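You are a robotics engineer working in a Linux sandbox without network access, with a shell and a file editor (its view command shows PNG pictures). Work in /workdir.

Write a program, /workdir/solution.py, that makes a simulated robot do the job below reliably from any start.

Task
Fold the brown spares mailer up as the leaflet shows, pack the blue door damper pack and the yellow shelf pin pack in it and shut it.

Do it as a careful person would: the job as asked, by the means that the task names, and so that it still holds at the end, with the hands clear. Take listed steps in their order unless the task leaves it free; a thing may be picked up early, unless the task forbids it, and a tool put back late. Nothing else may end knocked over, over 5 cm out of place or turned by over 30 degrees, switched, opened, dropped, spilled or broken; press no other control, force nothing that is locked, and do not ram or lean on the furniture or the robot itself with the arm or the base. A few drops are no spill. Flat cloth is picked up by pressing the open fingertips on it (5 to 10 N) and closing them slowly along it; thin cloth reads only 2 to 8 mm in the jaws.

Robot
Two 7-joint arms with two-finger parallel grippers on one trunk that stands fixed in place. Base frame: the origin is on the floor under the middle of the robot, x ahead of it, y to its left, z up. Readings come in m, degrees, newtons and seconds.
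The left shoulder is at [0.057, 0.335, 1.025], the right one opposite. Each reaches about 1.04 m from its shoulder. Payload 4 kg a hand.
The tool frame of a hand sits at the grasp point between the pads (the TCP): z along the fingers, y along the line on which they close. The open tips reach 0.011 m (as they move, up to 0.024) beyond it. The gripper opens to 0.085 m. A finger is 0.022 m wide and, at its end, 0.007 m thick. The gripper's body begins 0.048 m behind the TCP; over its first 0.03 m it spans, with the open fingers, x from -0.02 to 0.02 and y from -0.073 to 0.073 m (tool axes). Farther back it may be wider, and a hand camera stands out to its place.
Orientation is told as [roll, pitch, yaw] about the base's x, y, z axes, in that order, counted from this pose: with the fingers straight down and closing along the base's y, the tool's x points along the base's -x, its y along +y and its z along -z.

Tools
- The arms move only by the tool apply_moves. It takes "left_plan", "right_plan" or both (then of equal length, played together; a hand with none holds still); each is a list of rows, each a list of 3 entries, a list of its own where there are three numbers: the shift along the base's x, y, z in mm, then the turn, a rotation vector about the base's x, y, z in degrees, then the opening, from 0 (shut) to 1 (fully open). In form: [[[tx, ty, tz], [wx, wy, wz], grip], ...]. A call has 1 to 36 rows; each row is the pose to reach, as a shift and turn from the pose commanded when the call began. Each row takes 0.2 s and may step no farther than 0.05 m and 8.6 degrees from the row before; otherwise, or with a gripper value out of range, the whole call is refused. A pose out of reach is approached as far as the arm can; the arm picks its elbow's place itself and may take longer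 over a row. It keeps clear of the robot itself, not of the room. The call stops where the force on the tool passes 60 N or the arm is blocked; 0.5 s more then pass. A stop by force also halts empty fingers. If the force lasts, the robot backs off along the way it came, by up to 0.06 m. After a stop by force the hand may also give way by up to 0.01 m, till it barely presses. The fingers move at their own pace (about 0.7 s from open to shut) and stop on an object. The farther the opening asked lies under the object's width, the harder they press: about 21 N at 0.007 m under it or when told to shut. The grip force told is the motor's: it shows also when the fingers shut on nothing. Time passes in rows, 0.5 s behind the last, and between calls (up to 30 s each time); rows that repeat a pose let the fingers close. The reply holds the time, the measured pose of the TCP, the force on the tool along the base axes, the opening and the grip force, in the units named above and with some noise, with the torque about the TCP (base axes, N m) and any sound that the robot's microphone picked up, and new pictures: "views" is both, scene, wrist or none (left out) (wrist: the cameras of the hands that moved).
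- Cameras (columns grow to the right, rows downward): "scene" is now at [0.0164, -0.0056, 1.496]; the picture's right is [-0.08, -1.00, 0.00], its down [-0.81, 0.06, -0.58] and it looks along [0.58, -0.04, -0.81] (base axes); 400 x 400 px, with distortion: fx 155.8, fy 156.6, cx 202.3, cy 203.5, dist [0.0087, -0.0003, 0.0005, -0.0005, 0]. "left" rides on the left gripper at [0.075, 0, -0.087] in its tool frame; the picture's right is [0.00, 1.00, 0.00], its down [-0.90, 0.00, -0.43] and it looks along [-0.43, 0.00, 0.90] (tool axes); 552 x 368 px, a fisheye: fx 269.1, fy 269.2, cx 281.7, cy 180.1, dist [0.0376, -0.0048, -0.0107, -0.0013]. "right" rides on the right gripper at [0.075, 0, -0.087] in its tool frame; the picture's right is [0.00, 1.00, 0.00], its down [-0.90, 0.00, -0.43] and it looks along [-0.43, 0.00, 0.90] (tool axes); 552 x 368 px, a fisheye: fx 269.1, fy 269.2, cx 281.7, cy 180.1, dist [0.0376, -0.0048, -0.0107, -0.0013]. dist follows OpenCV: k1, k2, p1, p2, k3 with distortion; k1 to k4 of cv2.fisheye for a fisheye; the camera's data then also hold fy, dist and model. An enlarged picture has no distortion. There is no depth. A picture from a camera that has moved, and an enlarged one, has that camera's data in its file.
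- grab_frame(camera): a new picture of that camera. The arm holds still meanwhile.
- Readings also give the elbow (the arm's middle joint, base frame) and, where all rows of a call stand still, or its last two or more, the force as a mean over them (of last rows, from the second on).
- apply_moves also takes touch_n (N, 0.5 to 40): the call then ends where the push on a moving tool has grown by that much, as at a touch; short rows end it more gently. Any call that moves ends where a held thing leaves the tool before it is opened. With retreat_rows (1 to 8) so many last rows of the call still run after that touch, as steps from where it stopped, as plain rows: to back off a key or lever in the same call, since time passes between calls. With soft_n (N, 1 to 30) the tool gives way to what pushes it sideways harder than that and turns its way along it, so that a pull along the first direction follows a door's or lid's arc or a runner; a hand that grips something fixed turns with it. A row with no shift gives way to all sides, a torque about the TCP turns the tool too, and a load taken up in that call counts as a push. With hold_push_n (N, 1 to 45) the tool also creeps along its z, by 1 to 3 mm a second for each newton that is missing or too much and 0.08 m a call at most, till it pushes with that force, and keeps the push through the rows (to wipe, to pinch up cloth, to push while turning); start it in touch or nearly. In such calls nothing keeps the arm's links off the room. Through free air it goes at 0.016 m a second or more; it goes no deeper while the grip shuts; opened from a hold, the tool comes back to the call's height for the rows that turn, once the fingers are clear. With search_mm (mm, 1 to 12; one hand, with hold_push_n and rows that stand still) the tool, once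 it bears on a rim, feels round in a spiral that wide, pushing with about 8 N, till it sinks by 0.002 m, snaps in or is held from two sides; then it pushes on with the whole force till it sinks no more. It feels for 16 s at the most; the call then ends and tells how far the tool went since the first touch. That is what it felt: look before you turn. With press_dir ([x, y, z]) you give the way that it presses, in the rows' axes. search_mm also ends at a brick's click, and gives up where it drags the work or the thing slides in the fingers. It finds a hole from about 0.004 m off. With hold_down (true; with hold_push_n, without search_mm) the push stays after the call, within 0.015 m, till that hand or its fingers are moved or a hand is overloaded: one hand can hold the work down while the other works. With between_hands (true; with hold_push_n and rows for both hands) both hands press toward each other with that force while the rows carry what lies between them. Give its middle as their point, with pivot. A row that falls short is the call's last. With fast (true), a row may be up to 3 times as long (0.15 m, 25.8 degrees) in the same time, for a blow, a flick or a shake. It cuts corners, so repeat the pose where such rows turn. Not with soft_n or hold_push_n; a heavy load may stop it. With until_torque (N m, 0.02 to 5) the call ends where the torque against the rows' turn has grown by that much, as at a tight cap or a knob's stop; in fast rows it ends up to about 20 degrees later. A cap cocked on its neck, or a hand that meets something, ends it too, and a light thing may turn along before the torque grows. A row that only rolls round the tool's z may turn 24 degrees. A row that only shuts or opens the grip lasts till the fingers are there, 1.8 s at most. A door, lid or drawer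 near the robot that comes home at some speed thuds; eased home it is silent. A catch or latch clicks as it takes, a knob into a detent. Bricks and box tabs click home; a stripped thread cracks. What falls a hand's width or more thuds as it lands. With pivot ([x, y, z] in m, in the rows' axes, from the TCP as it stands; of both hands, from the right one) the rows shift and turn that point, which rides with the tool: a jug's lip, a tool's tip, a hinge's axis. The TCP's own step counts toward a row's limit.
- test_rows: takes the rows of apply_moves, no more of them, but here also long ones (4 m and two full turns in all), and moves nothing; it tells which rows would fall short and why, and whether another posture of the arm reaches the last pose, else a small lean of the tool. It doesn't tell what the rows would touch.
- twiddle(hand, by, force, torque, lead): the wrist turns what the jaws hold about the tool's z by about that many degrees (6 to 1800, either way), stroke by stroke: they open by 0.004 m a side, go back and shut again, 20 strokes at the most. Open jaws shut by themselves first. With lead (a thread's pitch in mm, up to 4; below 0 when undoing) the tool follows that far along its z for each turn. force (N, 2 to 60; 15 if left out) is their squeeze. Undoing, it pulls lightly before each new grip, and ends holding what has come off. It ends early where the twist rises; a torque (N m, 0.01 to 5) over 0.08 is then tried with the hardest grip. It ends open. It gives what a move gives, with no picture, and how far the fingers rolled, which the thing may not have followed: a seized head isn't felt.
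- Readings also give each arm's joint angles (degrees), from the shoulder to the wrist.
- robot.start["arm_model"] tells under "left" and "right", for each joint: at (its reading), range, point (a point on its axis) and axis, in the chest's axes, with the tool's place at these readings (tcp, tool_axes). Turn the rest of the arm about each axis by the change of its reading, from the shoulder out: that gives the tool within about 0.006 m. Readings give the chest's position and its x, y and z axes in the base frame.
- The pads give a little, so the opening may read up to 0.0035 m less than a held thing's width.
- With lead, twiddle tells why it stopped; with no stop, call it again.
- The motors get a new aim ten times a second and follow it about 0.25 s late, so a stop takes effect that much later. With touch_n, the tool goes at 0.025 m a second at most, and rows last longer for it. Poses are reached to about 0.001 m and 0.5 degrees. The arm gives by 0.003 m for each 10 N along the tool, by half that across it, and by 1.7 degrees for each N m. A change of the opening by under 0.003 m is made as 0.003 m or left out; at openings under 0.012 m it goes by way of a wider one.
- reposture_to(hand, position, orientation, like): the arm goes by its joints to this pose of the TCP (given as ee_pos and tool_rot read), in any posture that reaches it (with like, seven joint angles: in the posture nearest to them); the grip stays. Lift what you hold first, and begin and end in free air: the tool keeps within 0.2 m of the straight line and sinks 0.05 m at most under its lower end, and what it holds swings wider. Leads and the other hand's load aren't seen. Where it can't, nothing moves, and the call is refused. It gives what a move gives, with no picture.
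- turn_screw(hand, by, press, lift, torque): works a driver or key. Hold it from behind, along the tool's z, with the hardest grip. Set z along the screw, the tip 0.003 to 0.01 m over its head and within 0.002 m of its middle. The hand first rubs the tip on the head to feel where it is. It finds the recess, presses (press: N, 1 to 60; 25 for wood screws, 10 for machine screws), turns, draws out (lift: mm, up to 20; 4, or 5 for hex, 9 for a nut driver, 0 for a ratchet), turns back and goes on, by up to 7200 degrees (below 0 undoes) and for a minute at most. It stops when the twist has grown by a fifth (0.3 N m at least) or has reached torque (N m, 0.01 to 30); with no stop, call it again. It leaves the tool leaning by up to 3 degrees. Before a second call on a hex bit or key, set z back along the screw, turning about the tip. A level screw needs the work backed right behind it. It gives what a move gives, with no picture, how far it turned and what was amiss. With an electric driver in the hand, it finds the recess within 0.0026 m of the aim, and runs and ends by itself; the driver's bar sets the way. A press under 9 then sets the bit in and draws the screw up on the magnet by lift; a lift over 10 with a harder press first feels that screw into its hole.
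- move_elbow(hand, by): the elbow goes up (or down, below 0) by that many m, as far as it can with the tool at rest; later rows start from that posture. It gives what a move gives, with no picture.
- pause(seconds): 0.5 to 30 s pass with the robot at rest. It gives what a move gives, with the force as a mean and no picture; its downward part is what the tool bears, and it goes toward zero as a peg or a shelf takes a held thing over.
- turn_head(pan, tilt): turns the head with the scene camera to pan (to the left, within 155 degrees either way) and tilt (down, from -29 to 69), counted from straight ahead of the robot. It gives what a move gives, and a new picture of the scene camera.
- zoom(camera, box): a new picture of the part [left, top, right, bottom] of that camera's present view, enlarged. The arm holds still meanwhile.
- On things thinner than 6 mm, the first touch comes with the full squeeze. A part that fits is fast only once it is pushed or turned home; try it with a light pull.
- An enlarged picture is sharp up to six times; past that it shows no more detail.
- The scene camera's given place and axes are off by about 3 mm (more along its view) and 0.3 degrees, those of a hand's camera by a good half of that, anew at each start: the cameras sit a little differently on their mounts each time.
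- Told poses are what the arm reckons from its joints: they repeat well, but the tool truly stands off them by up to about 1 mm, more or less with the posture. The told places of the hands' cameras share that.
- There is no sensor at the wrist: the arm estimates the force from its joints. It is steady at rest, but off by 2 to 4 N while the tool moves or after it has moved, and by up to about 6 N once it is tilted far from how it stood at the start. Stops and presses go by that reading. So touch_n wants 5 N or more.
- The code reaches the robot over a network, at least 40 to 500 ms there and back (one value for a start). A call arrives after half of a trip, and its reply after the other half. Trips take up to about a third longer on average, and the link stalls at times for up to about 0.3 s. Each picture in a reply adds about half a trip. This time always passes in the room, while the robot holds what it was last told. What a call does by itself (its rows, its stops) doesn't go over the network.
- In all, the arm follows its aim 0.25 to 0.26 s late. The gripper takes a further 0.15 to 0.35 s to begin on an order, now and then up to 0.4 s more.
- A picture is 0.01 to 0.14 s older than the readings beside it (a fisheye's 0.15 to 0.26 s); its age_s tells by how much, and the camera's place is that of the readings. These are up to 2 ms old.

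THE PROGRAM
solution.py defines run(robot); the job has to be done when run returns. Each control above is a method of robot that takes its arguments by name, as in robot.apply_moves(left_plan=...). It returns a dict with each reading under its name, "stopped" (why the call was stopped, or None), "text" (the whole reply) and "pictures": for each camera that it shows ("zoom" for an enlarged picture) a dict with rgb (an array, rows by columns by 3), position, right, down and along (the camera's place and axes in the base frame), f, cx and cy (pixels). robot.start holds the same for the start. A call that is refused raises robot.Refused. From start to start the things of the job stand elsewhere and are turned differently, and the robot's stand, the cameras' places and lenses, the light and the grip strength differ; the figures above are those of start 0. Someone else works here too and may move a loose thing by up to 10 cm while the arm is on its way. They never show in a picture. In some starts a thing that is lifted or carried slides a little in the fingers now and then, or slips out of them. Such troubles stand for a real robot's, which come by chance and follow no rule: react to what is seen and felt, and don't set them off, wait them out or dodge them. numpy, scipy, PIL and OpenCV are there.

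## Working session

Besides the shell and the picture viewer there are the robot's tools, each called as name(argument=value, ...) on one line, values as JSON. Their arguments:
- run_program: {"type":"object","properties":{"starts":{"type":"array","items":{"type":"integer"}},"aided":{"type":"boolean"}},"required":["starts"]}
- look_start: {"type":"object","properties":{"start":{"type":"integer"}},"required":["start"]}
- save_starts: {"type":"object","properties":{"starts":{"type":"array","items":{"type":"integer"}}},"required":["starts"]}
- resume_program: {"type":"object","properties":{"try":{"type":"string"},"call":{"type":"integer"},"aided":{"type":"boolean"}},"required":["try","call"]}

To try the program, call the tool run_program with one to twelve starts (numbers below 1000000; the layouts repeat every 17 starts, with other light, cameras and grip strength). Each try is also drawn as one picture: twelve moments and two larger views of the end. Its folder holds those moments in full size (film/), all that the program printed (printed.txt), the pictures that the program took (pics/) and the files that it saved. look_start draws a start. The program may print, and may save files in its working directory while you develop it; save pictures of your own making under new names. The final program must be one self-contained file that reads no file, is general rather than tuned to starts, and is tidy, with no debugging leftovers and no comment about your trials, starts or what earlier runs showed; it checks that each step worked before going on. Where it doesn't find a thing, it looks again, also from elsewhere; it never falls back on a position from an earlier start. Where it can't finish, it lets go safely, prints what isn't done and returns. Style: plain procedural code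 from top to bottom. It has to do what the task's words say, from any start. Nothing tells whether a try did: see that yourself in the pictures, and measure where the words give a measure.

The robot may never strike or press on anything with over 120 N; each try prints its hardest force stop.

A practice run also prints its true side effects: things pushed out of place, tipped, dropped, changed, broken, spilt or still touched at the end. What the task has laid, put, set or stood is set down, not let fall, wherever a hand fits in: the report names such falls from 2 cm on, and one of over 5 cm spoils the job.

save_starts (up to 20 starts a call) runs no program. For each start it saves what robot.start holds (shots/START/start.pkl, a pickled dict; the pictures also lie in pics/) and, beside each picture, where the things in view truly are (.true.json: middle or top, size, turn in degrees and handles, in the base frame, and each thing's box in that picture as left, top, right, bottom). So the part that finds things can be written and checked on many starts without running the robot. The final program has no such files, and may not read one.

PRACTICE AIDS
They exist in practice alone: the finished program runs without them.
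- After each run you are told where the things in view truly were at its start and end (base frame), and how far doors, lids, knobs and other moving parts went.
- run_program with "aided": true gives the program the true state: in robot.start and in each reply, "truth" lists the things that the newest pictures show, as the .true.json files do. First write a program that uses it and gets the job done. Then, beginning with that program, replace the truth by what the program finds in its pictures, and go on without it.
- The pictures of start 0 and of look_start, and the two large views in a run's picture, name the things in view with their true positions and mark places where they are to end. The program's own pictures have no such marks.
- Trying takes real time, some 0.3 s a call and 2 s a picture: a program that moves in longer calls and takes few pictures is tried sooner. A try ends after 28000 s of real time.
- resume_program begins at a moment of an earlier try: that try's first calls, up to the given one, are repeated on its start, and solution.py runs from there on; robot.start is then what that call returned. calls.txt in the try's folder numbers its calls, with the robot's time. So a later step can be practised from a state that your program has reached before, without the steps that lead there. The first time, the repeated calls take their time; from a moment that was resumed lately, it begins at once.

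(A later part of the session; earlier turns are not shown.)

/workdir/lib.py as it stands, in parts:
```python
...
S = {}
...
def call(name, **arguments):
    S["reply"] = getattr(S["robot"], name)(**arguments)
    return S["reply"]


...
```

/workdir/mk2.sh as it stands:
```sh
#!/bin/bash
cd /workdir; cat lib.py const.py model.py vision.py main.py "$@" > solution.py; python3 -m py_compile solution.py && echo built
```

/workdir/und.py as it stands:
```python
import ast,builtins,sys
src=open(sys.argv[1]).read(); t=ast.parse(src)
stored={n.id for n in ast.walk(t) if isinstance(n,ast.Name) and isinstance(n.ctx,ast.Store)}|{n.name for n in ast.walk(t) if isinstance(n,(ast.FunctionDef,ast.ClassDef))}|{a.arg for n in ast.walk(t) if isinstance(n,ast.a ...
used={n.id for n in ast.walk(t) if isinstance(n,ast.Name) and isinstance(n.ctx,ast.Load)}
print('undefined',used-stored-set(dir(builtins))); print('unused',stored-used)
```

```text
truly, parts that move: brown spares mailer right back ear turns from 90 (shut) to 0 (open) degrees: 0 at the start, 0 to 0 on the way, 0 at the end; brown spares mailer right wall top turns from 90 (shut) to 0 (open) degrees: 0 at the start, 0 to 0 on the way, 0 at the end; brown spares mailer right lid wing turns from 90 (shut) to 0 (open) degrees: 0 at the start, 0 to 0 on the way, 0 at the end; brown spares mailer right outer wall turns from 90 (shut) to 0 (open) degrees: -0 at the start, -0 to -0 on the way, -0 at the end; brown spares mailer right inner wall turns from 90 (shut) to 0 (open) degrees: 0 at the start, 0 to 0 on the way, 0 at the end; brown spares mailer back wall turns from 90 (shut) to 0 (open) degrees: -0 at the start, -0 to -0 on the way, -0 at the end; brown spares mailer lid turns from 90 (shut) to 0 (open) degrees: -0 at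 the start, -0 to -0 on the way, -0 at the end; brown spares mailer right front ear turns from 90 (shut) to 0 (open) degrees: -0 at the start, -0 to -0 on the way, -0 at the end
Traceback (most recent call last):
  File "solution.py", line 1264, in run
    step(*arguments)
    ~~~~^^^^^^^^^^^^
  File "solution.py", line 654, in survey
    calibrate()
    ~~~~~~~~~^^
  File "solution.py", line 620, in calibrate
    fit, spot, _, view = sighted(yaw, rising=True)
                         ~~~~~~~^^^^^^^^^^^^^^^^^^
  File "solution.py", line 569, in sighted
    view = hand_view()
  File "solution.py", line 532, in hand_view
    hide_fingers(view, S["aim"]["right"], width("right"))
                                          ~~~~~^^^^^^^^^
  File "solution.py", line 75, in width
    return S["reply"][hand + "_gripper_width"] * 1000
           ~~~~~~~~~~^^^^^^^^^^^^^^^^^^^^^^^^^
KeyError: 'right_gripper_width'

start 105: the program crashed; ended at 28 s after 9 calls; force stops 0; side effects: none; picture: runs/049_start105/film.png
truly, at the start (base frame, m): brown spares mailer middle [0.582, -0.048, 0.731], turned -16.0 degrees; blue door damper pack middle [0.83, 0.078, 0.738], turned -4.0 degrees; brown spares mailer inside top [0.583, -0.044, 0.733], turned -16.0 degrees; yellow shelf pin pack middle [0.82, -0.178, 0.738], turned 151.0 degrees; mailer leaflet middle [0.55, 0.233, 0.987], turned 0.0 degrees; brown spares mailer left inner wall middle [0.401, 0.003, 0.731], turned to 0.0 degrees (shut 90.0, open 0.0); brown spares mailer left back ear middle [0.494, 0.064, 0.731], turned to 0.0 degrees (shut 90.0, open 0.0); brown spares mailer front wall middle [0.559, -0.131, 0.731], turned to 0.0 degrees (shut 90.0, open 0.0); brown spares mailer left wall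 top middle [0.432, -0.006, 0.731], turned to 0.0 degrees (shut 90.0, open 0.0); brown spares mailer left lid wing middle [0.528, 0.145, 0.731], turned to 0.0 degrees (shut 90.0, open 0.0); brown spares mailer left front ear middle [0.449, -0.099, 0.731], turned to -0.0 degrees (shut 90.0, open 0.0); brown spares mailer left outer wall middle [0.464, -0.015, 0.731], turned to -0.0 degrees (shut 90.0, open 0.0); brown spares mailer right front ear middle [0.67, -0.16, 0.731], turned to -0.0 degrees (shut 90.0, open 0.0); brown spares mailer right outer wall middle [0.701, -0.081, 0.731], turned to -0.0 degrees (shut 90.0, open 0.0); brown spares mailer lid middle [0.628, 0.116, 0.731], turned to -0.0 degrees (shut 90.0, open 0.0); brown spares mailer back wall middle [0.605, 0.035, 0.731], turned to -0.0 degrees (shut 90.0, open 0.0)
truly, at the end (base frame, m): brown spares mailer middle [0.582, -0.048, 0.731], turned -16.0 degrees; blue door damper pack middle [0.83, 0.078, 0.738], turned -4.0 degrees; brown spares mailer inside top [0.583, -0.044, 0.733], turned -16.0 degrees; yellow shelf pin pack middle [0.82, -0.178, 0.738], turned 151.0 degrees; brown spares mailer left inner wall middle [0.401, 0.003, 0.731], turned to 0.0 degrees (shut 90.0, open 0.0); brown spares mailer left wall top middle [0.432, -0.006, 0.731], turned to 0.0 degrees (shut 90.0, open 0.0); mailer leaflet middle [0.55, 0.233, 0.987], turned 0.0 degrees; brown spares mailer left outer wall middle [0.464, -0.015, 0.731], turned to -0.0 degrees (shut 90.0, open 0.0); brown spares mailer left back ear middle [0.494, 0.064, 0.731], turned to 0.0 degrees (shut 90.0, open 0.0); brown spares mailer left lid wing middle [0.528, 0.145, 0.731], turned to 0.0 degrees (shut 90.0, open 0.0); brown spares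 mailer left front ear middle [0.449, -0.099, 0.731], turned to -0.0 degrees (shut 90.0, open 0.0); brown spares mailer front wall middle [0.559, -0.131, 0.731], turned to 0.0 degrees (shut 90.0, open 0.0); brown spares mailer back wall middle [0.605, 0.035, 0.731], turned to -0.0 degrees (shut 90.0, open 0.0); brown spares mailer right outer wall middle [0.701, -0.081, 0.731], turned to -0.0 degrees (shut 90.0, open 0.0); brown spares mailer right front ear middle [0.67, -0.16, 0.731], turned to -0.0 degrees (shut 90.0, open 0.0); brown spares mailer right back ear middle [0.716, 0.003, 0.731], turned to 0.0 degrees (shut 90.0, open 0.0)
truly, parts that move: brown spares mailer left inner wall turns from 90 (shut) to 0 (open) degrees: 0 at the start, 0 to 0 on the way, 0 at the end; brown spares mailer left back ear turns from 90 (shut) to 0 (open) degrees: 0 at the start, 0 to 0 on the way, 0 at the end; brown spares mailer front wall turns from 90 (shut) to 0 (open) degrees: 0 at the start, 0 to 0 on the way, 0 at the end; brown spares mailer left wall top turns from 90 (shut) to 0 (open) degrees: 0 at the start, 0 to 0 on the way, 0 at the end; brown spares mailer left lid wing turns from 90 (shut) to 0 (open) degrees: 0 at the start, 0 to 0 on the way, 0 at the end; brown spares mailer left front ear turns from 90 (shut) to 0 (open) degrees: -0 at the start, -0 to -0 on the way, -0 at the end; brown spares mailer left outer wall turns from 90 (shut) to 0 (open) degrees: -0 at the start, -0 to -0 on the way, -0 at the end; brown spares mailer right front ear turns from 90 (shut) to 0 (open) degrees: -0 at the start, -0 to -0 on the way, -0 at the end
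Traceback (most recent call last):
  File "solution.py", line 1264, in run
    step(*arguments)
    ~~~~^^^^^^^^^^^^
  File "solution.py", line 654, in survey
    calibrate()
    ~~~~~~~~~^^
  File "solution.py", line 620, in calibrate
    fit, spot, _, view = sighted(yaw, rising=True)
                         ~~~~~~~^^^^^^^^^^^^^^^^^^
  File "solution.py", line 569, in sighted
    view = hand_view()
  File "solution.py", line 532, in hand_view
    hide_fingers(view, S["aim"]["right"], width("right"))
                                          ~~~~~^^^^^^^^^
  File "solution.py", line 75, in width
    return S["reply"][hand + "_gripper_width"] * 1000
           ~~~~~~~~~~^^^^^^^^^^^^^^^^^^^^^^^^^
KeyError: 'right_gripper_width'

start 106: the program crashed; ended at 28 s after 9 calls; force stops 0; side effects: none; picture: runs/049_start106/film.png
truly, at the start (base frame, m): brown spares mailer middle [0.504, -0.046, 0.731], turned 13.0 degrees; blue door damper pack middle [0.808, -0.116, 0.738], turned 9.0 degrees; brown spares mailer inside top [0.503, -0.042, 0.733], turned 13.0 degrees; yellow shelf pin pack middle [0.727, 0.12, 0.738], turned 38.0 degrees; mailer leaflet middle [0.55, 0.333, 0.987], turned 0.0 degrees; brown spares mailer tuck flap middle [0.447, 0.199, 0.731], turned to -0.0 degrees (shut 90.0, open 0.0); brown spares mailer front wall middle [0.524, -0.129, 0.731], turned to 0.0 degrees (shut 90.0, open 0.0); brown spares mailer left front ear middle [0.412, -0.155, 0.731], turned to -0.0 degrees (shut 90.0, open 0.0); brown spares mailer lid middle [0.465, 0.12, 0.731], turned to -0.0 degrees (shut 90.0, open 0.0); brown spares mailer right lid wing middle [0.566, 0.145, 0.731], turned to 0.0 degrees (shut 90.0, open 0.0); brown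 spares mailer left outer wall middle [0.385, -0.074, 0.731], turned to -0.0 degrees (shut 90.0, open 0.0); brown spares mailer right front ear middle [0.635, -0.102, 0.731], turned to -0.0 degrees (shut 90.0, open 0.0); brown spares mailer left lid wing middle [0.364, 0.097, 0.731], turned to 0.0 degrees (shut 90.0, open 0.0); brown spares mailer left wall top middle [0.353, -0.082, 0.731], turned to 0.0 degrees (shut 90.0, open 0.0); brown spares mailer back wall middle [0.484, 0.038, 0.731], turned to -0.0 degrees (shut 90.0, open 0.0); brown spares mailer right back ear middle [0.597, 0.063, 0.731], turned to 0.0 degrees (shut 90.0, open 0.0)
truly, at the end (base frame, m): brown spares mailer middle [0.504, -0.046, 0.731], turned 13.0 degrees; blue door damper pack middle [0.808, -0.116, 0.738], turned 9.0 degrees; brown spares mailer inside top [0.503, -0.042, 0.733], turned 13.0 degrees; yellow shelf pin pack middle [0.727, 0.12, 0.738], turned 38.0 degrees; mailer leaflet middle [0.55, 0.333, 0.987], turned 0.0 degrees; brown spares mailer tuck flap middle [0.447, 0.199, 0.731], turned to -0.0 degrees (shut 90.0, open 0.0); brown spares mailer lid middle [0.465, 0.12, 0.731], turned to -0.0 degrees (shut 90.0, open 0.0); brown spares mailer left lid wing middle [0.364, 0.097, 0.731], turned to 0.0 degrees (shut 90.0, open 0.0); brown spares mailer back wall middle [0.484, 0.038, 0.731], turned to -0.0 degrees (shut 90.0, open 0.0); brown spares mailer right lid wing middle [0.566, 0.145, 0.731], turned to 0.0 degrees (shut 90.0, open 0.0); brown spares mailer left back ear middle [0.373, 0.01, 0.731], turned to 0.0 degrees (shut 90.0, open 0.0); brown spares mailer front wall middle [0.524, -0.129, 0.731], turned to 0.0 degrees (shut 90.0, open 0.0); brown spares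 mailer right back ear middle [0.597, 0.063, 0.731], turned to 0.0 degrees (shut 90.0, open 0.0); brown spares mailer left outer wall middle [0.385, -0.074, 0.731], turned to -0.0 degrees (shut 90.0, open 0.0); brown spares mailer right outer wall middle [0.624, -0.018, 0.731], turned to -0.0 degrees (shut 90.0, open 0.0); brown spares mailer left front ear middle [0.412, -0.155, 0.731], turned to -0.0 degrees (shut 90.0, open 0.0)
truly, parts that move: brown spares mailer tuck flap turns from 90 (shut) to 0 (open) degrees: -0 at the start, -0 to -0 on the way, -0 at the end; brown spares mailer front wall turns from 90 (shut) to 0 (open) degrees: 0 at the start, 0 to 0 on the way, 0 at the end; brown spares mailer left front ear turns from 90 (shut) to 0 (open) degrees: -0 at the start, -0 to -0 on the way, -0 at the end; brown spares mailer lid turns from 90 (shut) to 0 (open) degrees: -0 at the start, -0 to -0 on the way, -0 at the end; brown spares mailer right lid wing turns from 90 (shut) to 0 (open) degrees: 0 at the start, 0 to 0 on the way, 0 at the end; brown spares mailer left outer wall turns from 90 (shut) to 0 (open) degrees: -0 at the start, -0 to -0 on the way, -0 at the end; brown spares mailer right front ear turns from 90 (shut) to 0 (open) degrees: -0 at the start, -0 to -0 on the way, -0 at the end; brown spares mailer left lid wing turns from 90 (shut) to 0 (open) degrees: 0 at the start, 0 to 0 on the way, 0 at the end
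Traceback (most recent call last):
  File "solution.py", line 1264, in run
    step(*arguments)
    ~~~~^^^^^^^^^^^^
  File "solution.py", line 654, in survey
    calibrate()
    ~~~~~~~~~^^
  File "solution.py", line 620, in calibrate
    fit, spot, _, view = sighted(yaw, rising=True)
                         ~~~~~~~^^^^^^^^^^^^^^^^^^
  File "solution.py", line 569, in sighted
    view = hand_view()
  File "solution.py", line 532, in hand_view
    hide_fingers(view, S["aim"]["right"], width("right"))
                                          ~~~~~^^^^^^^^^
  File "solution.py", line 75, in width
    return S["reply"][hand + "_gripper_width"] * 1000
           ~~~~~~~~~~^^^^^^^^^^^^^^^^^^^^^^^^^
KeyError: 'right_gripper_width'

start 107: the program crashed; ended at 32 s after 9 calls; force stops 0; side effects: none; picture: runs/049_start107/film.png
truly, at the start (base frame, m): brown spares mailer middle [0.511, -0.056, 0.731], turned 135.0 degrees; blue door damper pack middle [0.797, -0.145, 0.738], turned -73.0 degrees; brown spares mailer inside top [0.508, -0.059, 0.733], turned 135.0 degrees; yellow shelf pin pack middle [0.786, -0.005, 0.738], turned 80.0 degrees; mailer leaflet middle [0.55, 0.283, 0.987], turned 0.0 degrees; brown spares mailer right front ear middle [0.489, 0.085, 0.731], turned to -0.0 degrees (shut 90.0, open 0.0); brown spares mailer front wall middle [0.571, 0.004, 0.731], turned to 0.0 degrees (shut 90.0, open 0.0); brown spares mailer right outer wall middle [0.423, 0.03, 0.731], turned to -0.0 degrees (shut 90.0, open 0.0); brown spares mailer right wall top middle [0.4, 0.054, 0.731], turned to 0.0 degrees (shut 90.0, open 0.0); brown spares mailer right inner wall middle [0.377, 0.076, 0.731], turned to 0.0 degrees (shut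 90.0, open 0.0); brown spares mailer left lid wing middle [0.463, -0.251, 0.731], turned to 0.0 degrees (shut 90.0, open 0.0); brown spares mailer right back ear middle [0.369, -0.035, 0.731], turned to 0.0 degrees (shut 90.0, open 0.0); brown spares mailer left back ear middle [0.532, -0.198, 0.731], turned to 0.0 degrees (shut 90.0, open 0.0); brown spares mailer tuck flap middle [0.333, -0.234, 0.731], turned to -0.0 degrees (shut 90.0, open 0.0); brown spares mailer lid middle [0.39, -0.177, 0.731], turned to -0.0 degrees (shut 90.0, open 0.0); brown spares mailer left front ear middle [0.652, -0.078, 0.731], turned to -0.0 degrees (shut 90.0, open 0.0)
truly, at the end (base frame, m): brown spares mailer middle [0.511, -0.056, 0.731], turned 135.0 degrees; blue door damper pack middle [0.797, -0.145, 0.738], turned -73.0 degrees; brown spares mailer inside top [0.508, -0.059, 0.733], turned 135.0 degrees; yellow shelf pin pack middle [0.786, -0.005, 0.738], turned 80.0 degrees; mailer leaflet middle [0.55, 0.283, 0.987], turned 0.0 degrees; brown spares mailer right inner wall middle [0.377, 0.076, 0.731], turned to 0.0 degrees (shut 90.0, open 0.0); brown spares mailer right wall top middle [0.4, 0.054, 0.731], turned to 0.0 degrees (shut 90.0, open 0.0); brown spares mailer right outer wall middle [0.423, 0.03, 0.731], turned to -0.0 degrees (shut 90.0, open 0.0); brown spares mailer right front ear middle [0.489, 0.085, 0.731], turned to -0.0 degrees (shut 90.0, open 0.0); brown spares mailer right back ear middle [0.369, -0.035, 0.731], turned to 0.0 degrees (shut 90.0, open 0.0); brown spares mailer front wall middle [0.571, 0.004, 0.731], turned to 0.0 degrees (shut 90.0, open 0.0); brown spares mailer back wall middle [0.45, -0.117, 0.731], turned to -0.0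 degrees (shut 90.0, open 0.0); brown spares mailer left outer wall middle [0.598, -0.143, 0.731], turned to -0.0 degrees (shut 90.0, open 0.0); brown spares mailer left front ear middle [0.652, -0.078, 0.731], turned to -0.0 degrees (shut 90.0, open 0.0); brown spares mailer right lid wing middle [0.316, -0.104, 0.731], turned to 0.0 degrees (shut 90.0, open 0.0); brown spares mailer left back ear middle [0.532, -0.198, 0.731], turned to 0.0 degrees (shut 90.0, open 0.0)
truly, parts that move: brown spares mailer right front ear turns from 90 (shut) to 0 (open) degrees: -0 at the start, -0 to -0 on the way, -0 at the end; brown spares mailer front wall turns from 90 (shut) to 0 (open) degrees: 0 at the start, 0 to 0 on the way, 0 at the end; brown spares mailer right outer wall turns from 90 (shut) to 0 (open) degrees: -0 at the start, -0 to -0 on the way, -0 at the end; brown spares mailer right wall top turns from 90 (shut) to 0 (open) degrees: 0 at the start, 0 to 0 on the way, 0 at the end; brown spares mailer right inner wall turns from 90 (shut) to 0 (open) degrees: 0 at the start, 0 to 0 on the way, 0 at the end; brown spares mailer left lid wing turns from 90 (shut) to 0 (open) degrees: 0 at the start, 0 to 0 on the way, 0 at the end; brown spares mailer right back ear turns from 90 (shut) to 0 (open) degrees: 0 at the start, 0 to 0 on the way, 0 at the end; brown spares mailer left back ear turns from 90 (shut) to 0 (open) degrees: 0 at the start, 0 to 0 on the way, 0 at the end
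Traceback (most recent call last):
  File "solution.py", line 1264, in run
    step(*arguments)
    ~~~~^^^^^^^^^^^^
  File "solution.py", line 654, in survey
    calibrate()
    ~~~~~~~~~^^
  File "solution.py", line 620, in calibrate
    fit, spot, _, view = sighted(yaw, rising=True)
                         ~~~~~~~^^^^^^^^^^^^^^^^^^
  File "solution.py", line 569, in sighted
    view = hand_view()
  File "solution.py", line 532, in hand_view
    hide_fingers(view, S["aim"]["right"], width("right"))
                                          ~~~~~^^^^^^^^^
  File "solution.py", line 75, in width
    return S["reply"][hand + "_gripper_width"] * 1000
           ~~~~~~~~~~^^^^^^^^^^^^^^^^^^^^^^^^^
KeyError: 'right_gripper_width'

start 108: the program crashed; ended at 28 s after 9 calls; force stops 0; side effects: none; picture: runs/049_start108/film.png
truly, at the start (base frame, m): brown spares mailer middle [0.523, -0.053, 0.731], turned -95.0 degrees; blue door damper pack middle [0.915, 0.051, 0.738], turned 126.0 degrees; brown spares mailer inside top [0.527, -0.053, 0.733], turned -95.0 degrees; yellow shelf pin pack middle [0.811, 0.151, 0.738], turned -5.0 degrees; brown spares mailer right outer wall middle [0.514, -0.175, 0.731], turned to -0.0 degrees (shut 90.0, open 0.0); brown spares mailer right wall top middle [0.511, -0.208, 0.731], turned to -0.0 degrees (shut 90.0, open 0.0); brown spares mailer right inner wall middle [0.509, -0.24, 0.731], turned to -0.0 degrees (shut 90.0, open 0.0); mailer leaflet middle [0.65, 0.283, 0.987], turned 0.0 degrees; brown spares mailer right back ear middle [0.599, -0.174, 0.731], turned to 0.0 degrees (shut 90.0, open 0.0); brown spares mailer right front ear middle [0.43, -0.161, 0.731], turned to -0.0 degrees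 (shut 90.0, open 0.0); brown spares mailer back wall middle [0.609, -0.06, 0.731], turned to -0.0 degrees (shut 90.0, open 0.0); brown spares mailer front wall middle [0.438, -0.046, 0.731], turned to 0.0 degrees (shut 90.0, open 0.0); brown spares mailer right lid wing middle [0.686, -0.17, 0.731], turned to 0.0 degrees (shut 90.0, open 0.0); brown spares mailer lid middle [0.693, -0.066, 0.731], turned to -0.0 degrees (shut 90.0, open 0.0); brown spares mailer left front ear middle [0.448, 0.068, 0.731], turned to -0.0 degrees (shut 90.0, open 0.0); brown spares mailer left inner wall middle [0.538, 0.135, 0.731], turned to 0.0 degrees (shut 90.0, open 0.0)
truly, at the end (base frame, m): brown spares mailer middle [0.523, -0.053, 0.731], turned -95.0 degrees; blue door damper pack middle [0.915, 0.051, 0.738], turned 126.0 degrees; brown spares mailer inside top [0.527, -0.053, 0.733], turned -95.0 degrees; yellow shelf pin pack middle [0.811, 0.151, 0.738], turned -5.0 degrees; brown spares mailer left front ear middle [0.448, 0.068, 0.731], turned to -0.0 degrees (shut 90.0, open 0.0); brown spares mailer left wall top middle [0.536, 0.102, 0.731], turned to 0.0 degrees (shut 90.0, open 0.0); brown spares mailer left outer wall middle [0.533, 0.07, 0.731], turned to -0.0 degrees (shut 90.0, open 0.0); brown spares mailer left inner wall middle [0.538, 0.135, 0.731], turned to 0.0 degrees (shut 90.0, open 0.0); brown spares mailer front wall middle [0.438, -0.046, 0.731], turned to 0.0 degrees (shut 90.0, open 0.0); mailer leaflet middle [0.65, 0.283, 0.987], turned 0.0 degrees; brown spares mailer back wall middle [0.609, -0.06, 0.731], turned to -0.0 degrees (shut 90.0, open 0.0); brown spares mailer right outer wall middle [0.514, -0.175, 0.731], turned to -0.0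 degrees (shut 90.0, open 0.0); brown spares mailer right front ear middle [0.43, -0.161, 0.731], turned to -0.0 degrees (shut 90.0, open 0.0); brown spares mailer left back ear middle [0.617, 0.055, 0.731], turned to 0.0 degrees (shut 90.0, open 0.0); brown spares mailer right back ear middle [0.599, -0.174, 0.731], turned to 0.0 degrees (shut 90.0, open 0.0); brown spares mailer right wall top middle [0.511, -0.208, 0.731], turned to -0.0 degrees (shut 90.0, open 0.0)
truly, parts that move: brown spares mailer right outer wall turns from 90 (shut) to 0 (open) degrees: -0 at the start, -0 to -0 on the way, -0 at the end; brown spares mailer right wall top turns from 90 (shut) to 0 (open) degrees: -0 at the start, -0 to -0 on the way, -0 at the end; brown spares mailer right inner wall turns from 90 (shut) to 0 (open) degrees: -0 at the start, -0 to -0 on the way, -0 at the end; brown spares mailer right back ear turns from 90 (shut) to 0 (open) degrees: 0 at the start, 0 to 0 on the way, 0 at the end; brown spares mailer right front ear turns from 90 (shut) to 0 (open) degrees: -0 at the start, -0 to -0 on the way, -0 at the end; brown spares mailer back wall turns from 90 (shut) to 0 (open) degrees: -0 at the start, -0 to -0 on the way, -0 at the end; brown spares mailer front wall turns from 90 (shut) to 0 (open) degrees: 0 at the start, 0 to 0 on the way, 0 at the end; brown spares mailer right lid wing turns from 90 (shut) to 0 (open) degrees: 0 at the start, 0 to 0 on the way, 0 at the end
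Traceback (most recent call last):
  File "solution.py", line 1264, in run
    step(*arguments)
    ~~~~^^^^^^^^^^^^
  File "solution.py", line 654, in survey
    calibrate()
    ~~~~~~~~~^^
  File "solution.py", line 620, in calibrate
    fit, spot, _, view = sighted(yaw, rising=True)
                         ~~~~~~~^^^^^^^^^^^^^^^^^^
  File "solution.py", line 569, in sighted
    view = hand_view()
  File "solution.py", line 532, in hand_view
    hide_fingers(view, S["aim"]["right"], width("right"))
                                          ~~~~~^^^^^^^^^
  File "solution.py", line 75, in width
    return S["reply"][hand + "_gripper_width"] * 1000
           ~~~~~~~~~~^^^^^^^^^^^^^^^^^^^^^^^^^
KeyError: 'right_gripper_width'

start 109: the program crashed; ended at 32 s after 9 calls; force stops 0; side effects: none; picture: runs/049_start109/film.png
truly, at the start (base frame, m): brown spares mailer middle [0.524, 0.092, 0.731], turned 55.0 degrees; blue door damper pack middle [0.856, 0.126, 0.738], turned -97.0 degrees; brown spares mailer inside top [0.521, 0.094, 0.733], turned 55.0 degrees; yellow shelf pin pack middle [0.768, -0.016, 0.738], turned 146.0 degrees; mailer leaflet middle [0.55, 0.433, 0.987], turned 0.0 degrees; brown spares mailer right back ear middle [0.521, 0.235, 0.731], turned to 0.0 degrees (shut 90.0, open 0.0); brown spares mailer right lid wing middle [0.443, 0.275, 0.731], turned to 0.0 degrees (shut 90.0, open 0.0); brown spares mailer back wall middle [0.454, 0.141, 0.731], turned to -0.0 degrees (shut 90.0, open 0.0); brown spares mailer right outer wall middle [0.595, 0.193, 0.731], turned to -0.0 degrees (shut 90.0, open 0.0); brown spares mailer lid middle [0.384, 0.19, 0.731], turned to -0.0 degrees (shut 90.0, open 0.0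); brown spares mailer right wall top middle [0.613, 0.22, 0.731], turned to 0.0 degrees (shut 90.0, open 0.0); brown spares mailer right inner wall middle [0.632, 0.246, 0.731], turned to 0.0 degrees (shut 90.0, open 0.0); brown spares mailer tuck flap middle [0.318, 0.236, 0.731], turned to -0.0 degrees (shut 90.0, open 0.0); brown spares mailer left front ear middle [0.528, -0.051, 0.731], turned to -0.0 degrees (shut 90.0, open 0.0); brown spares mailer right front ear middle [0.659, 0.138, 0.731], turned to -0.0 degrees (shut 90.0, open 0.0); brown spares mailer left inner wall middle [0.416, -0.062, 0.731], turned to 0.0 degrees (shut 90.0, open 0.0)
truly, at the end (base frame, m): brown spares mailer middle [0.524, 0.092, 0.731], turned 55.0 degrees; blue door damper pack middle [0.856, 0.126, 0.738], turned -97.0 degrees; brown spares mailer inside top [0.521, 0.094, 0.733], turned 55.0 degrees; yellow shelf pin pack middle [0.768, -0.016, 0.738], turned 146.0 degrees; mailer leaflet middle [0.55, 0.433, 0.987], turned 0.0 degrees; brown spares mailer right lid wing middle [0.443, 0.275, 0.731], turned to 0.0 degrees (shut 90.0, open 0.0); brown spares mailer right back ear middle [0.521, 0.235, 0.731], turned to 0.0 degrees (shut 90.0, open 0.0); brown spares mailer lid middle [0.384, 0.19, 0.731], turned to -0.0 degrees (shut 90.0, open 0.0); brown spares mailer back wall middle [0.454, 0.141, 0.731], turned to -0.0 degrees (shut 90.0, open 0.0); brown spares mailer tuck flap middle [0.318, 0.236, 0.731], turned to -0.0 degrees (shut 90.0, open 0.0); brown spares mailer right outer wall middle [0.595, 0.193, 0.731], turned to -0.0 degrees (shut 90.0, open 0.0); brown spares mailer right wall top middle [0.613, 0.22, 0.731], turned to 0.0 degrees (shut 90.0,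 open 0.0); brown spares mailer right inner wall middle [0.632, 0.246, 0.731], turned to 0.0 degrees (shut 90.0, open 0.0); brown spares mailer front wall middle [0.594, 0.043, 0.731], turned to 0.0 degrees (shut 90.0, open 0.0); brown spares mailer left lid wing middle [0.324, 0.105, 0.731], turned to 0.0 degrees (shut 90.0, open 0.0); brown spares mailer left outer wall middle [0.454, -0.009, 0.731], turned to -0.0 degrees (shut 90.0, open 0.0)
truly, parts that move: brown spares mailer right back ear turns from 90 (shut) to 0 (open) degrees: 0 at the start, 0 to 0 on the way, 0 at the end; brown spares mailer right lid wing turns from 90 (shut) to 0 (open) degrees: 0 at the start, 0 to 0 on the way, 0 at the end; brown spares mailer back wall turns from 90 (shut) to 0 (open) degrees: -0 at the start, -0 to -0 on the way, -0 at the end; brown spares mailer right outer wall turns from 90 (shut) to 0 (open) degrees: -0 at the start, -0 to -0 on the way, -0 at the end; brown spares mailer lid turns from 90 (shut) to 0 (open) degrees: -0 at the start, -0 to -0 on the way, -0 at the end; brown spares mailer right wall top turns from 90 (shut) to 0 (open) degrees: 0 at the start, 0 to 0 on the way, 0 at the end; brown spares mailer right inner wall turns from 90 (shut) to 0 (open) degrees: 0 at the start, 0 to 0 on the way, 0 at the end; brown spares mailer tuck flap turns from 90 (shut) to 0 (open) degrees: -0 at the start, -0 to -0 on the way, -0 at the end
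Traceback (most recent call last):
  File "solution.py", line 1264, in run
    step(*arguments)
    ~~~~^^^^^^^^^^^^
  File "solution.py", line 654, in survey
    calibrate()
    ~~~~~~~~~^^
  File "solution.py", line 620, in calibrate
    fit, spot, _, view = sighted(yaw, rising=True)
                         ~~~~~~~^^^^^^^^^^^^^^^^^^
  File "solution.py", line 569, in sighted
    view = hand_view()
  File "solution.py", line 532, in hand_view
    hide_fingers(view, S["aim"]["right"], width("right"))
                                          ~~~~~^^^^^^^^^
  File "solution.py", line 75, in width
    return S["reply"][hand + "_gripper_width"] * 1000
           ~~~~~~~~~~^^^^^^^^^^^^^^^^^^^^^^^^^
KeyError: 'right_gripper_width'

start 110: the program crashed; ended at 32 s after 9 calls; force stops 0; side effects: none; picture: runs/049_start110/film.png
truly, at the start (base frame, m): brown spares mailer middle [0.599, 0.074, 0.731], turned 17.0 degrees; blue door damper pack middle [0.819, -0.108, 0.738], turned -114.0 degrees; brown spares mailer inside top [0.598, 0.078, 0.733], turned 17.0 degrees; yellow shelf pin pack middle [0.895, 0.111, 0.738], turned 84.0 degrees; mailer leaflet middle [0.6, 0.333, 0.987], turned 0.0 degrees; brown spares mailer left front ear middle [0.515, -0.041, 0.731], turned to -0.0 degrees (shut 90.0, open 0.0); brown spares mailer left lid wing middle [0.449, 0.207, 0.731], turned to 0.0 degrees (shut 90.0, open 0.0); brown spares mailer lid middle [0.548, 0.237, 0.731], turned to -0.0 degrees (shut 90.0, open 0.0); brown spares mailer tuck flap middle [0.524, 0.314, 0.731], turned to -0.0 degrees (shut 90.0, open 0.0); brown spares mailer front wall middle [0.625, -0.008, 0.731], turned to 0.0 degrees (shut 90.0, open 0.0); brown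 spares mailer left outer wall middle [0.482, 0.037, 0.731], turned to -0.0 degrees (shut 90.0, open 0.0); brown spares mailer left wall top middle [0.45, 0.028, 0.731], turned to 0.0 degrees (shut 90.0, open 0.0); brown spares mailer back wall middle [0.573, 0.156, 0.731], turned to -0.0 degrees (shut 90.0, open 0.0); brown spares mailer left back ear middle [0.464, 0.121, 0.731], turned to 0.0 degrees (shut 90.0, open 0.0); brown spares mailer left inner wall middle [0.419, 0.018, 0.731], turned to 0.0 degrees (shut 90.0, open 0.0); brown spares mailer right lid wing middle [0.647, 0.269, 0.731], turned to 0.0 degrees (shut 90.0, open 0.0)
truly, at the end (base frame, m): brown spares mailer middle [0.599, 0.074, 0.731], turned 17.0 degrees; blue door damper pack middle [0.819, -0.108, 0.738], turned -114.0 degrees; brown spares mailer inside top [0.598, 0.078, 0.733], turned 17.0 degrees; yellow shelf pin pack middle [0.895, 0.111, 0.738], turned 84.0 degrees; brown spares mailer left lid wing middle [0.449, 0.207, 0.731], turned to 0.0 degrees (shut 90.0, open 0.0); brown spares mailer left back ear middle [0.464, 0.121, 0.731], turned to 0.0 degrees (shut 90.0, open 0.0); mailer leaflet middle [0.6, 0.333, 0.987], turned 0.0 degrees; brown spares mailer lid middle [0.548, 0.237, 0.731], turned to -0.0 degrees (shut 90.0, open 0.0); brown spares mailer left outer wall middle [0.482, 0.037, 0.731], turned to -0.0 degrees (shut 90.0, open 0.0); brown spares mailer left wall top middle [0.45, 0.028, 0.731], turned to 0.0 degrees (shut 90.0, open 0.0); brown spares mailer back wall middle [0.573, 0.156, 0.731], turned to -0.0 degrees (shut 90.0, open 0.0); brown spares mailer left inner wall middle [0.419, 0.018, 0.731], turned to 0.0 degrees (shut 90.0, open 0.0); brown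 spares mailer tuck flap middle [0.524, 0.314, 0.731], turned to -0.0 degrees (shut 90.0, open 0.0); brown spares mailer front wall middle [0.625, -0.008, 0.731], turned to 0.0 degrees (shut 90.0, open 0.0); brown spares mailer left front ear middle [0.515, -0.041, 0.731], turned to -0.0 degrees (shut 90.0, open 0.0); brown spares mailer right outer wall middle [0.716, 0.111, 0.731], turned to -0.0 degrees (shut 90.0, open 0.0)
truly, parts that move: brown spares mailer left front ear turns from 90 (shut) to 0 (open) degrees: -0 at the start, -0 to -0 on the way, -0 at the end; brown spares mailer left lid wing turns from 90 (shut) to 0 (open) degrees: 0 at the start, 0 to 0 on the way, 0 at the end; brown spares mailer lid turns from 90 (shut) to 0 (open) degrees: -0 at the start, -0 to -0 on the way, -0 at the end; brown spares mailer tuck flap turns from 90 (shut) to 0 (open) degrees: -0 at the start, -0 to -0 on the way, -0 at the end; brown spares mailer front wall turns from 90 (shut) to 0 (open) degrees: 0 at the start, 0 to 0 on the way, 0 at the end; brown spares mailer left outer wall turns from 90 (shut) to 0 (open) degrees: -0 at the start, -0 to -0 on the way, -0 at the end; brown spares mailer left wall top turns from 90 (shut) to 0 (open) degrees: 0 at the start, 0 to 0 on the way, 0 at the end; brown spares mailer back wall turns from 90 (shut) to 0 (open) degrees: -0 at the start, -0 to -0 on the way, -0 at the end
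Traceback (most recent call last):
  File "solution.py", line 1264, in run
    step(*arguments)
    ~~~~^^^^^^^^^^^^
  File "solution.py", line 654, in survey
    calibrate()
    ~~~~~~~~~^^
  File "solution.py", line 620, in calibrate
    fit, spot, _, view = sighted(yaw, rising=True)
                         ~~~~~~~^^^^^^^^^^^^^^^^^^
  File "solution.py", line 569, in sighted
    view = hand_view()
  File "solution.py", line 532, in hand_view
    hide_fingers(view, S["aim"]["right"], width("right"))
                                          ~~~~~^^^^^^^^^
  File "solution.py", line 75, in width
    return S["reply"][hand + "_gripper_width"] * 1000
           ~~~~~~~~~~^^^^^^^^^^^^^^^^^^^^^^^^^
KeyError: 'right_gripper_width'

start 111: the program crashed; ended at 30 s after 9 calls; force stops 0; side effects: none; picture: runs/049_start111/film.png
truly, at the start (base frame, m): brown spares mailer middle [0.606, 0.016, 0.731], turned 73.0 degrees; blue door damper pack middle [0.826, -0.081, 0.738], turned 34.0 degrees; brown spares mailer inside top [0.603, 0.017, 0.733], turned 73.0 degrees; yellow shelf pin pack middle [0.908, 0.029, 0.738], turned -155.0 degrees; mailer leaflet middle [0.65, 0.383, 0.987], turned 0.0 degrees; brown spares mailer right lid wing middle [0.473, 0.165, 0.731], turned to 0.0 degrees (shut 90.0, open 0.0); brown spares mailer right back ear middle [0.559, 0.151, 0.731], turned to 0.0 degrees (shut 90.0, open 0.0); brown spares mailer lid middle [0.443, 0.066, 0.731], turned to -0.0 degrees (shut 90.0, open 0.0); brown spares mailer right wall top middle [0.652, 0.165, 0.731], turned to 0.0 degrees (shut 90.0, open 0.0); brown spares mailer right inner wall middle [0.662, 0.196, 0.731], turned to 0.0 degrees (shut 90.0, open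 0.0); brown spares mailer right outer wall middle [0.643, 0.134, 0.731], turned to -0.0 degrees (shut 90.0, open 0.0); brown spares mailer tuck flap middle [0.366, 0.09, 0.731], turned to -0.0 degrees (shut 90.0, open 0.0); brown spares mailer back wall middle [0.524, 0.041, 0.731], turned to -0.0 degrees (shut 90.0, open 0.0); brown spares mailer left inner wall middle [0.551, -0.164, 0.731], turned to -0.0 degrees (shut 90.0, open 0.0); brown spares mailer left wall top middle [0.561, -0.133, 0.731], turned to -0.0 degrees (shut 90.0, open 0.0); brown spares mailer left outer wall middle [0.57, -0.101, 0.731], turned to -0.0 degrees (shut 90.0, open 0.0)
truly, at the end (base frame, m): brown spares mailer middle [0.606, 0.016, 0.731], turned 73.0 degrees; blue door damper pack middle [0.826, -0.081, 0.738], turned 34.0 degrees; brown spares mailer inside top [0.603, 0.017, 0.733], turned 73.0 degrees; yellow shelf pin pack middle [0.908, 0.029, 0.738], turned -155.0 degrees; brown spares mailer right lid wing middle [0.473, 0.165, 0.731], turned to 0.0 degrees (shut 90.0, open 0.0); brown spares mailer right back ear middle [0.559, 0.151, 0.731], turned to 0.0 degrees (shut 90.0, open 0.0); mailer leaflet middle [0.65, 0.383, 0.987], turned 0.0 degrees; brown spares mailer lid middle [0.443, 0.066, 0.731], turned to -0.0 degrees (shut 90.0, open 0.0); brown spares mailer tuck flap middle [0.366, 0.09, 0.731], turned to -0.0 degrees (shut 90.0, open 0.0); brown spares mailer back wall middle [0.524, 0.041, 0.731], turned to -0.0 degrees (shut 90.0, open 0.0); brown spares mailer front wall middle [0.688, -0.009, 0.731], turned to 0.0 degrees (shut 90.0, open 0.0); brown spares mailer left outer wall middle [0.57, -0.101, 0.731], turned to -0.0 degrees (shut 90.0, open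 0.0); brown spares mailer right wall top middle [0.652, 0.165, 0.731], turned to 0.0 degrees (shut 90.0, open 0.0); brown spares mailer right outer wall middle [0.643, 0.134, 0.731], turned to -0.0 degrees (shut 90.0, open 0.0); brown spares mailer right inner wall middle [0.662, 0.196, 0.731], turned to 0.0 degrees (shut 90.0, open 0.0); brown spares mailer left front ear middle [0.654, -0.118, 0.731], turned to -0.0 degrees (shut 90.0, open 0.0)
truly, parts that move: brown spares mailer right lid wing turns from 90 (shut) to 0 (open) degrees: 0 at the start, 0 to 0 on the way, 0 at the end; brown spares mailer right back ear turns from 90 (shut) to 0 (open) degrees: 0 at the start, 0 to 0 on the way, 0 at the end; brown spares mailer lid turns from 90 (shut) to 0 (open) degrees: -0 at the start, -0 to -0 on the way, -0 at the end; brown spares mailer right wall top turns from 90 (shut) to 0 (open) degrees: 0 at the start, 0 to 0 on the way, 0 at the end; brown spares mailer right inner wall turns from 90 (shut) to 0 (open) degrees: 0 at the start, 0 to 0 on the way, 0 at the end; brown spares mailer right outer wall turns from 90 (shut) to 0 (open) degrees: -0 at the start, -0 to -0 on the way, -0 at the end; brown spares mailer tuck flap turns from 90 (shut) to 0 (open) degrees: -0 at the start, -0 to -0 on the way, -0 at the end; brown spares mailer back wall turns from 90 (shut) to 0 (open) degrees: -0 at the start, -0 to -0 on the way, -0 at the end
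Traceback (most recent call last):
  File "solution.py", line 1264, in run
    step(*arguments)
    ~~~~^^^^^^^^^^^^
  File "solution.py", line 654, in survey
    calibrate()
    ~~~~~~~~~^^
  File "solution.py", line 620, in calibrate
    fit, spot, _, view = sighted(yaw, rising=True)
                         ~~~~~~~^^^^^^^^^^^^^^^^^^
  File "solution.py", line 569, in sighted
    view = hand_view()
  File "solution.py", line 532, in hand_view
    hide_fingers(view, S["aim"]["right"], width("right"))
                                          ~~~~~^^^^^^^^^
  File "solution.py", line 75, in width
    return S["reply"][hand + "_gripper_width"] * 1000
           ~~~~~~~~~~^^^^^^^^^^^^^^^^^^^^^^^^^
KeyError: 'right_gripper_width'
```

```bash
cd /workdir && python3 - <<'E'
s=open('lib.py').read()
a='''    S["reply"] = getattr(S["robot"], name)(**arguments)
    return S["reply"]
'''
b='''    """Works one of the robot's controls and keeps its readings, if the reply has any."""
    reply = getattr(S["robot"], name)(**arguments)
    if "clock" in reply:
        S["reply"] = reply
    return reply
'''
assert a in s; open('lib.py','w').write(s.replace(a,b))
E
./mk2.sh && python3 und.py solution.py && cp solution.py final_050.py && python3 dry.py 2>&1 | tail -3
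```

```text
built
undefined set()
unused {'_', 'run'}
    s=int(sys.argv[1]); deep=len(sys.argv)>2
          ~~~~~~~~^^^
IndexError: list index out of range
```

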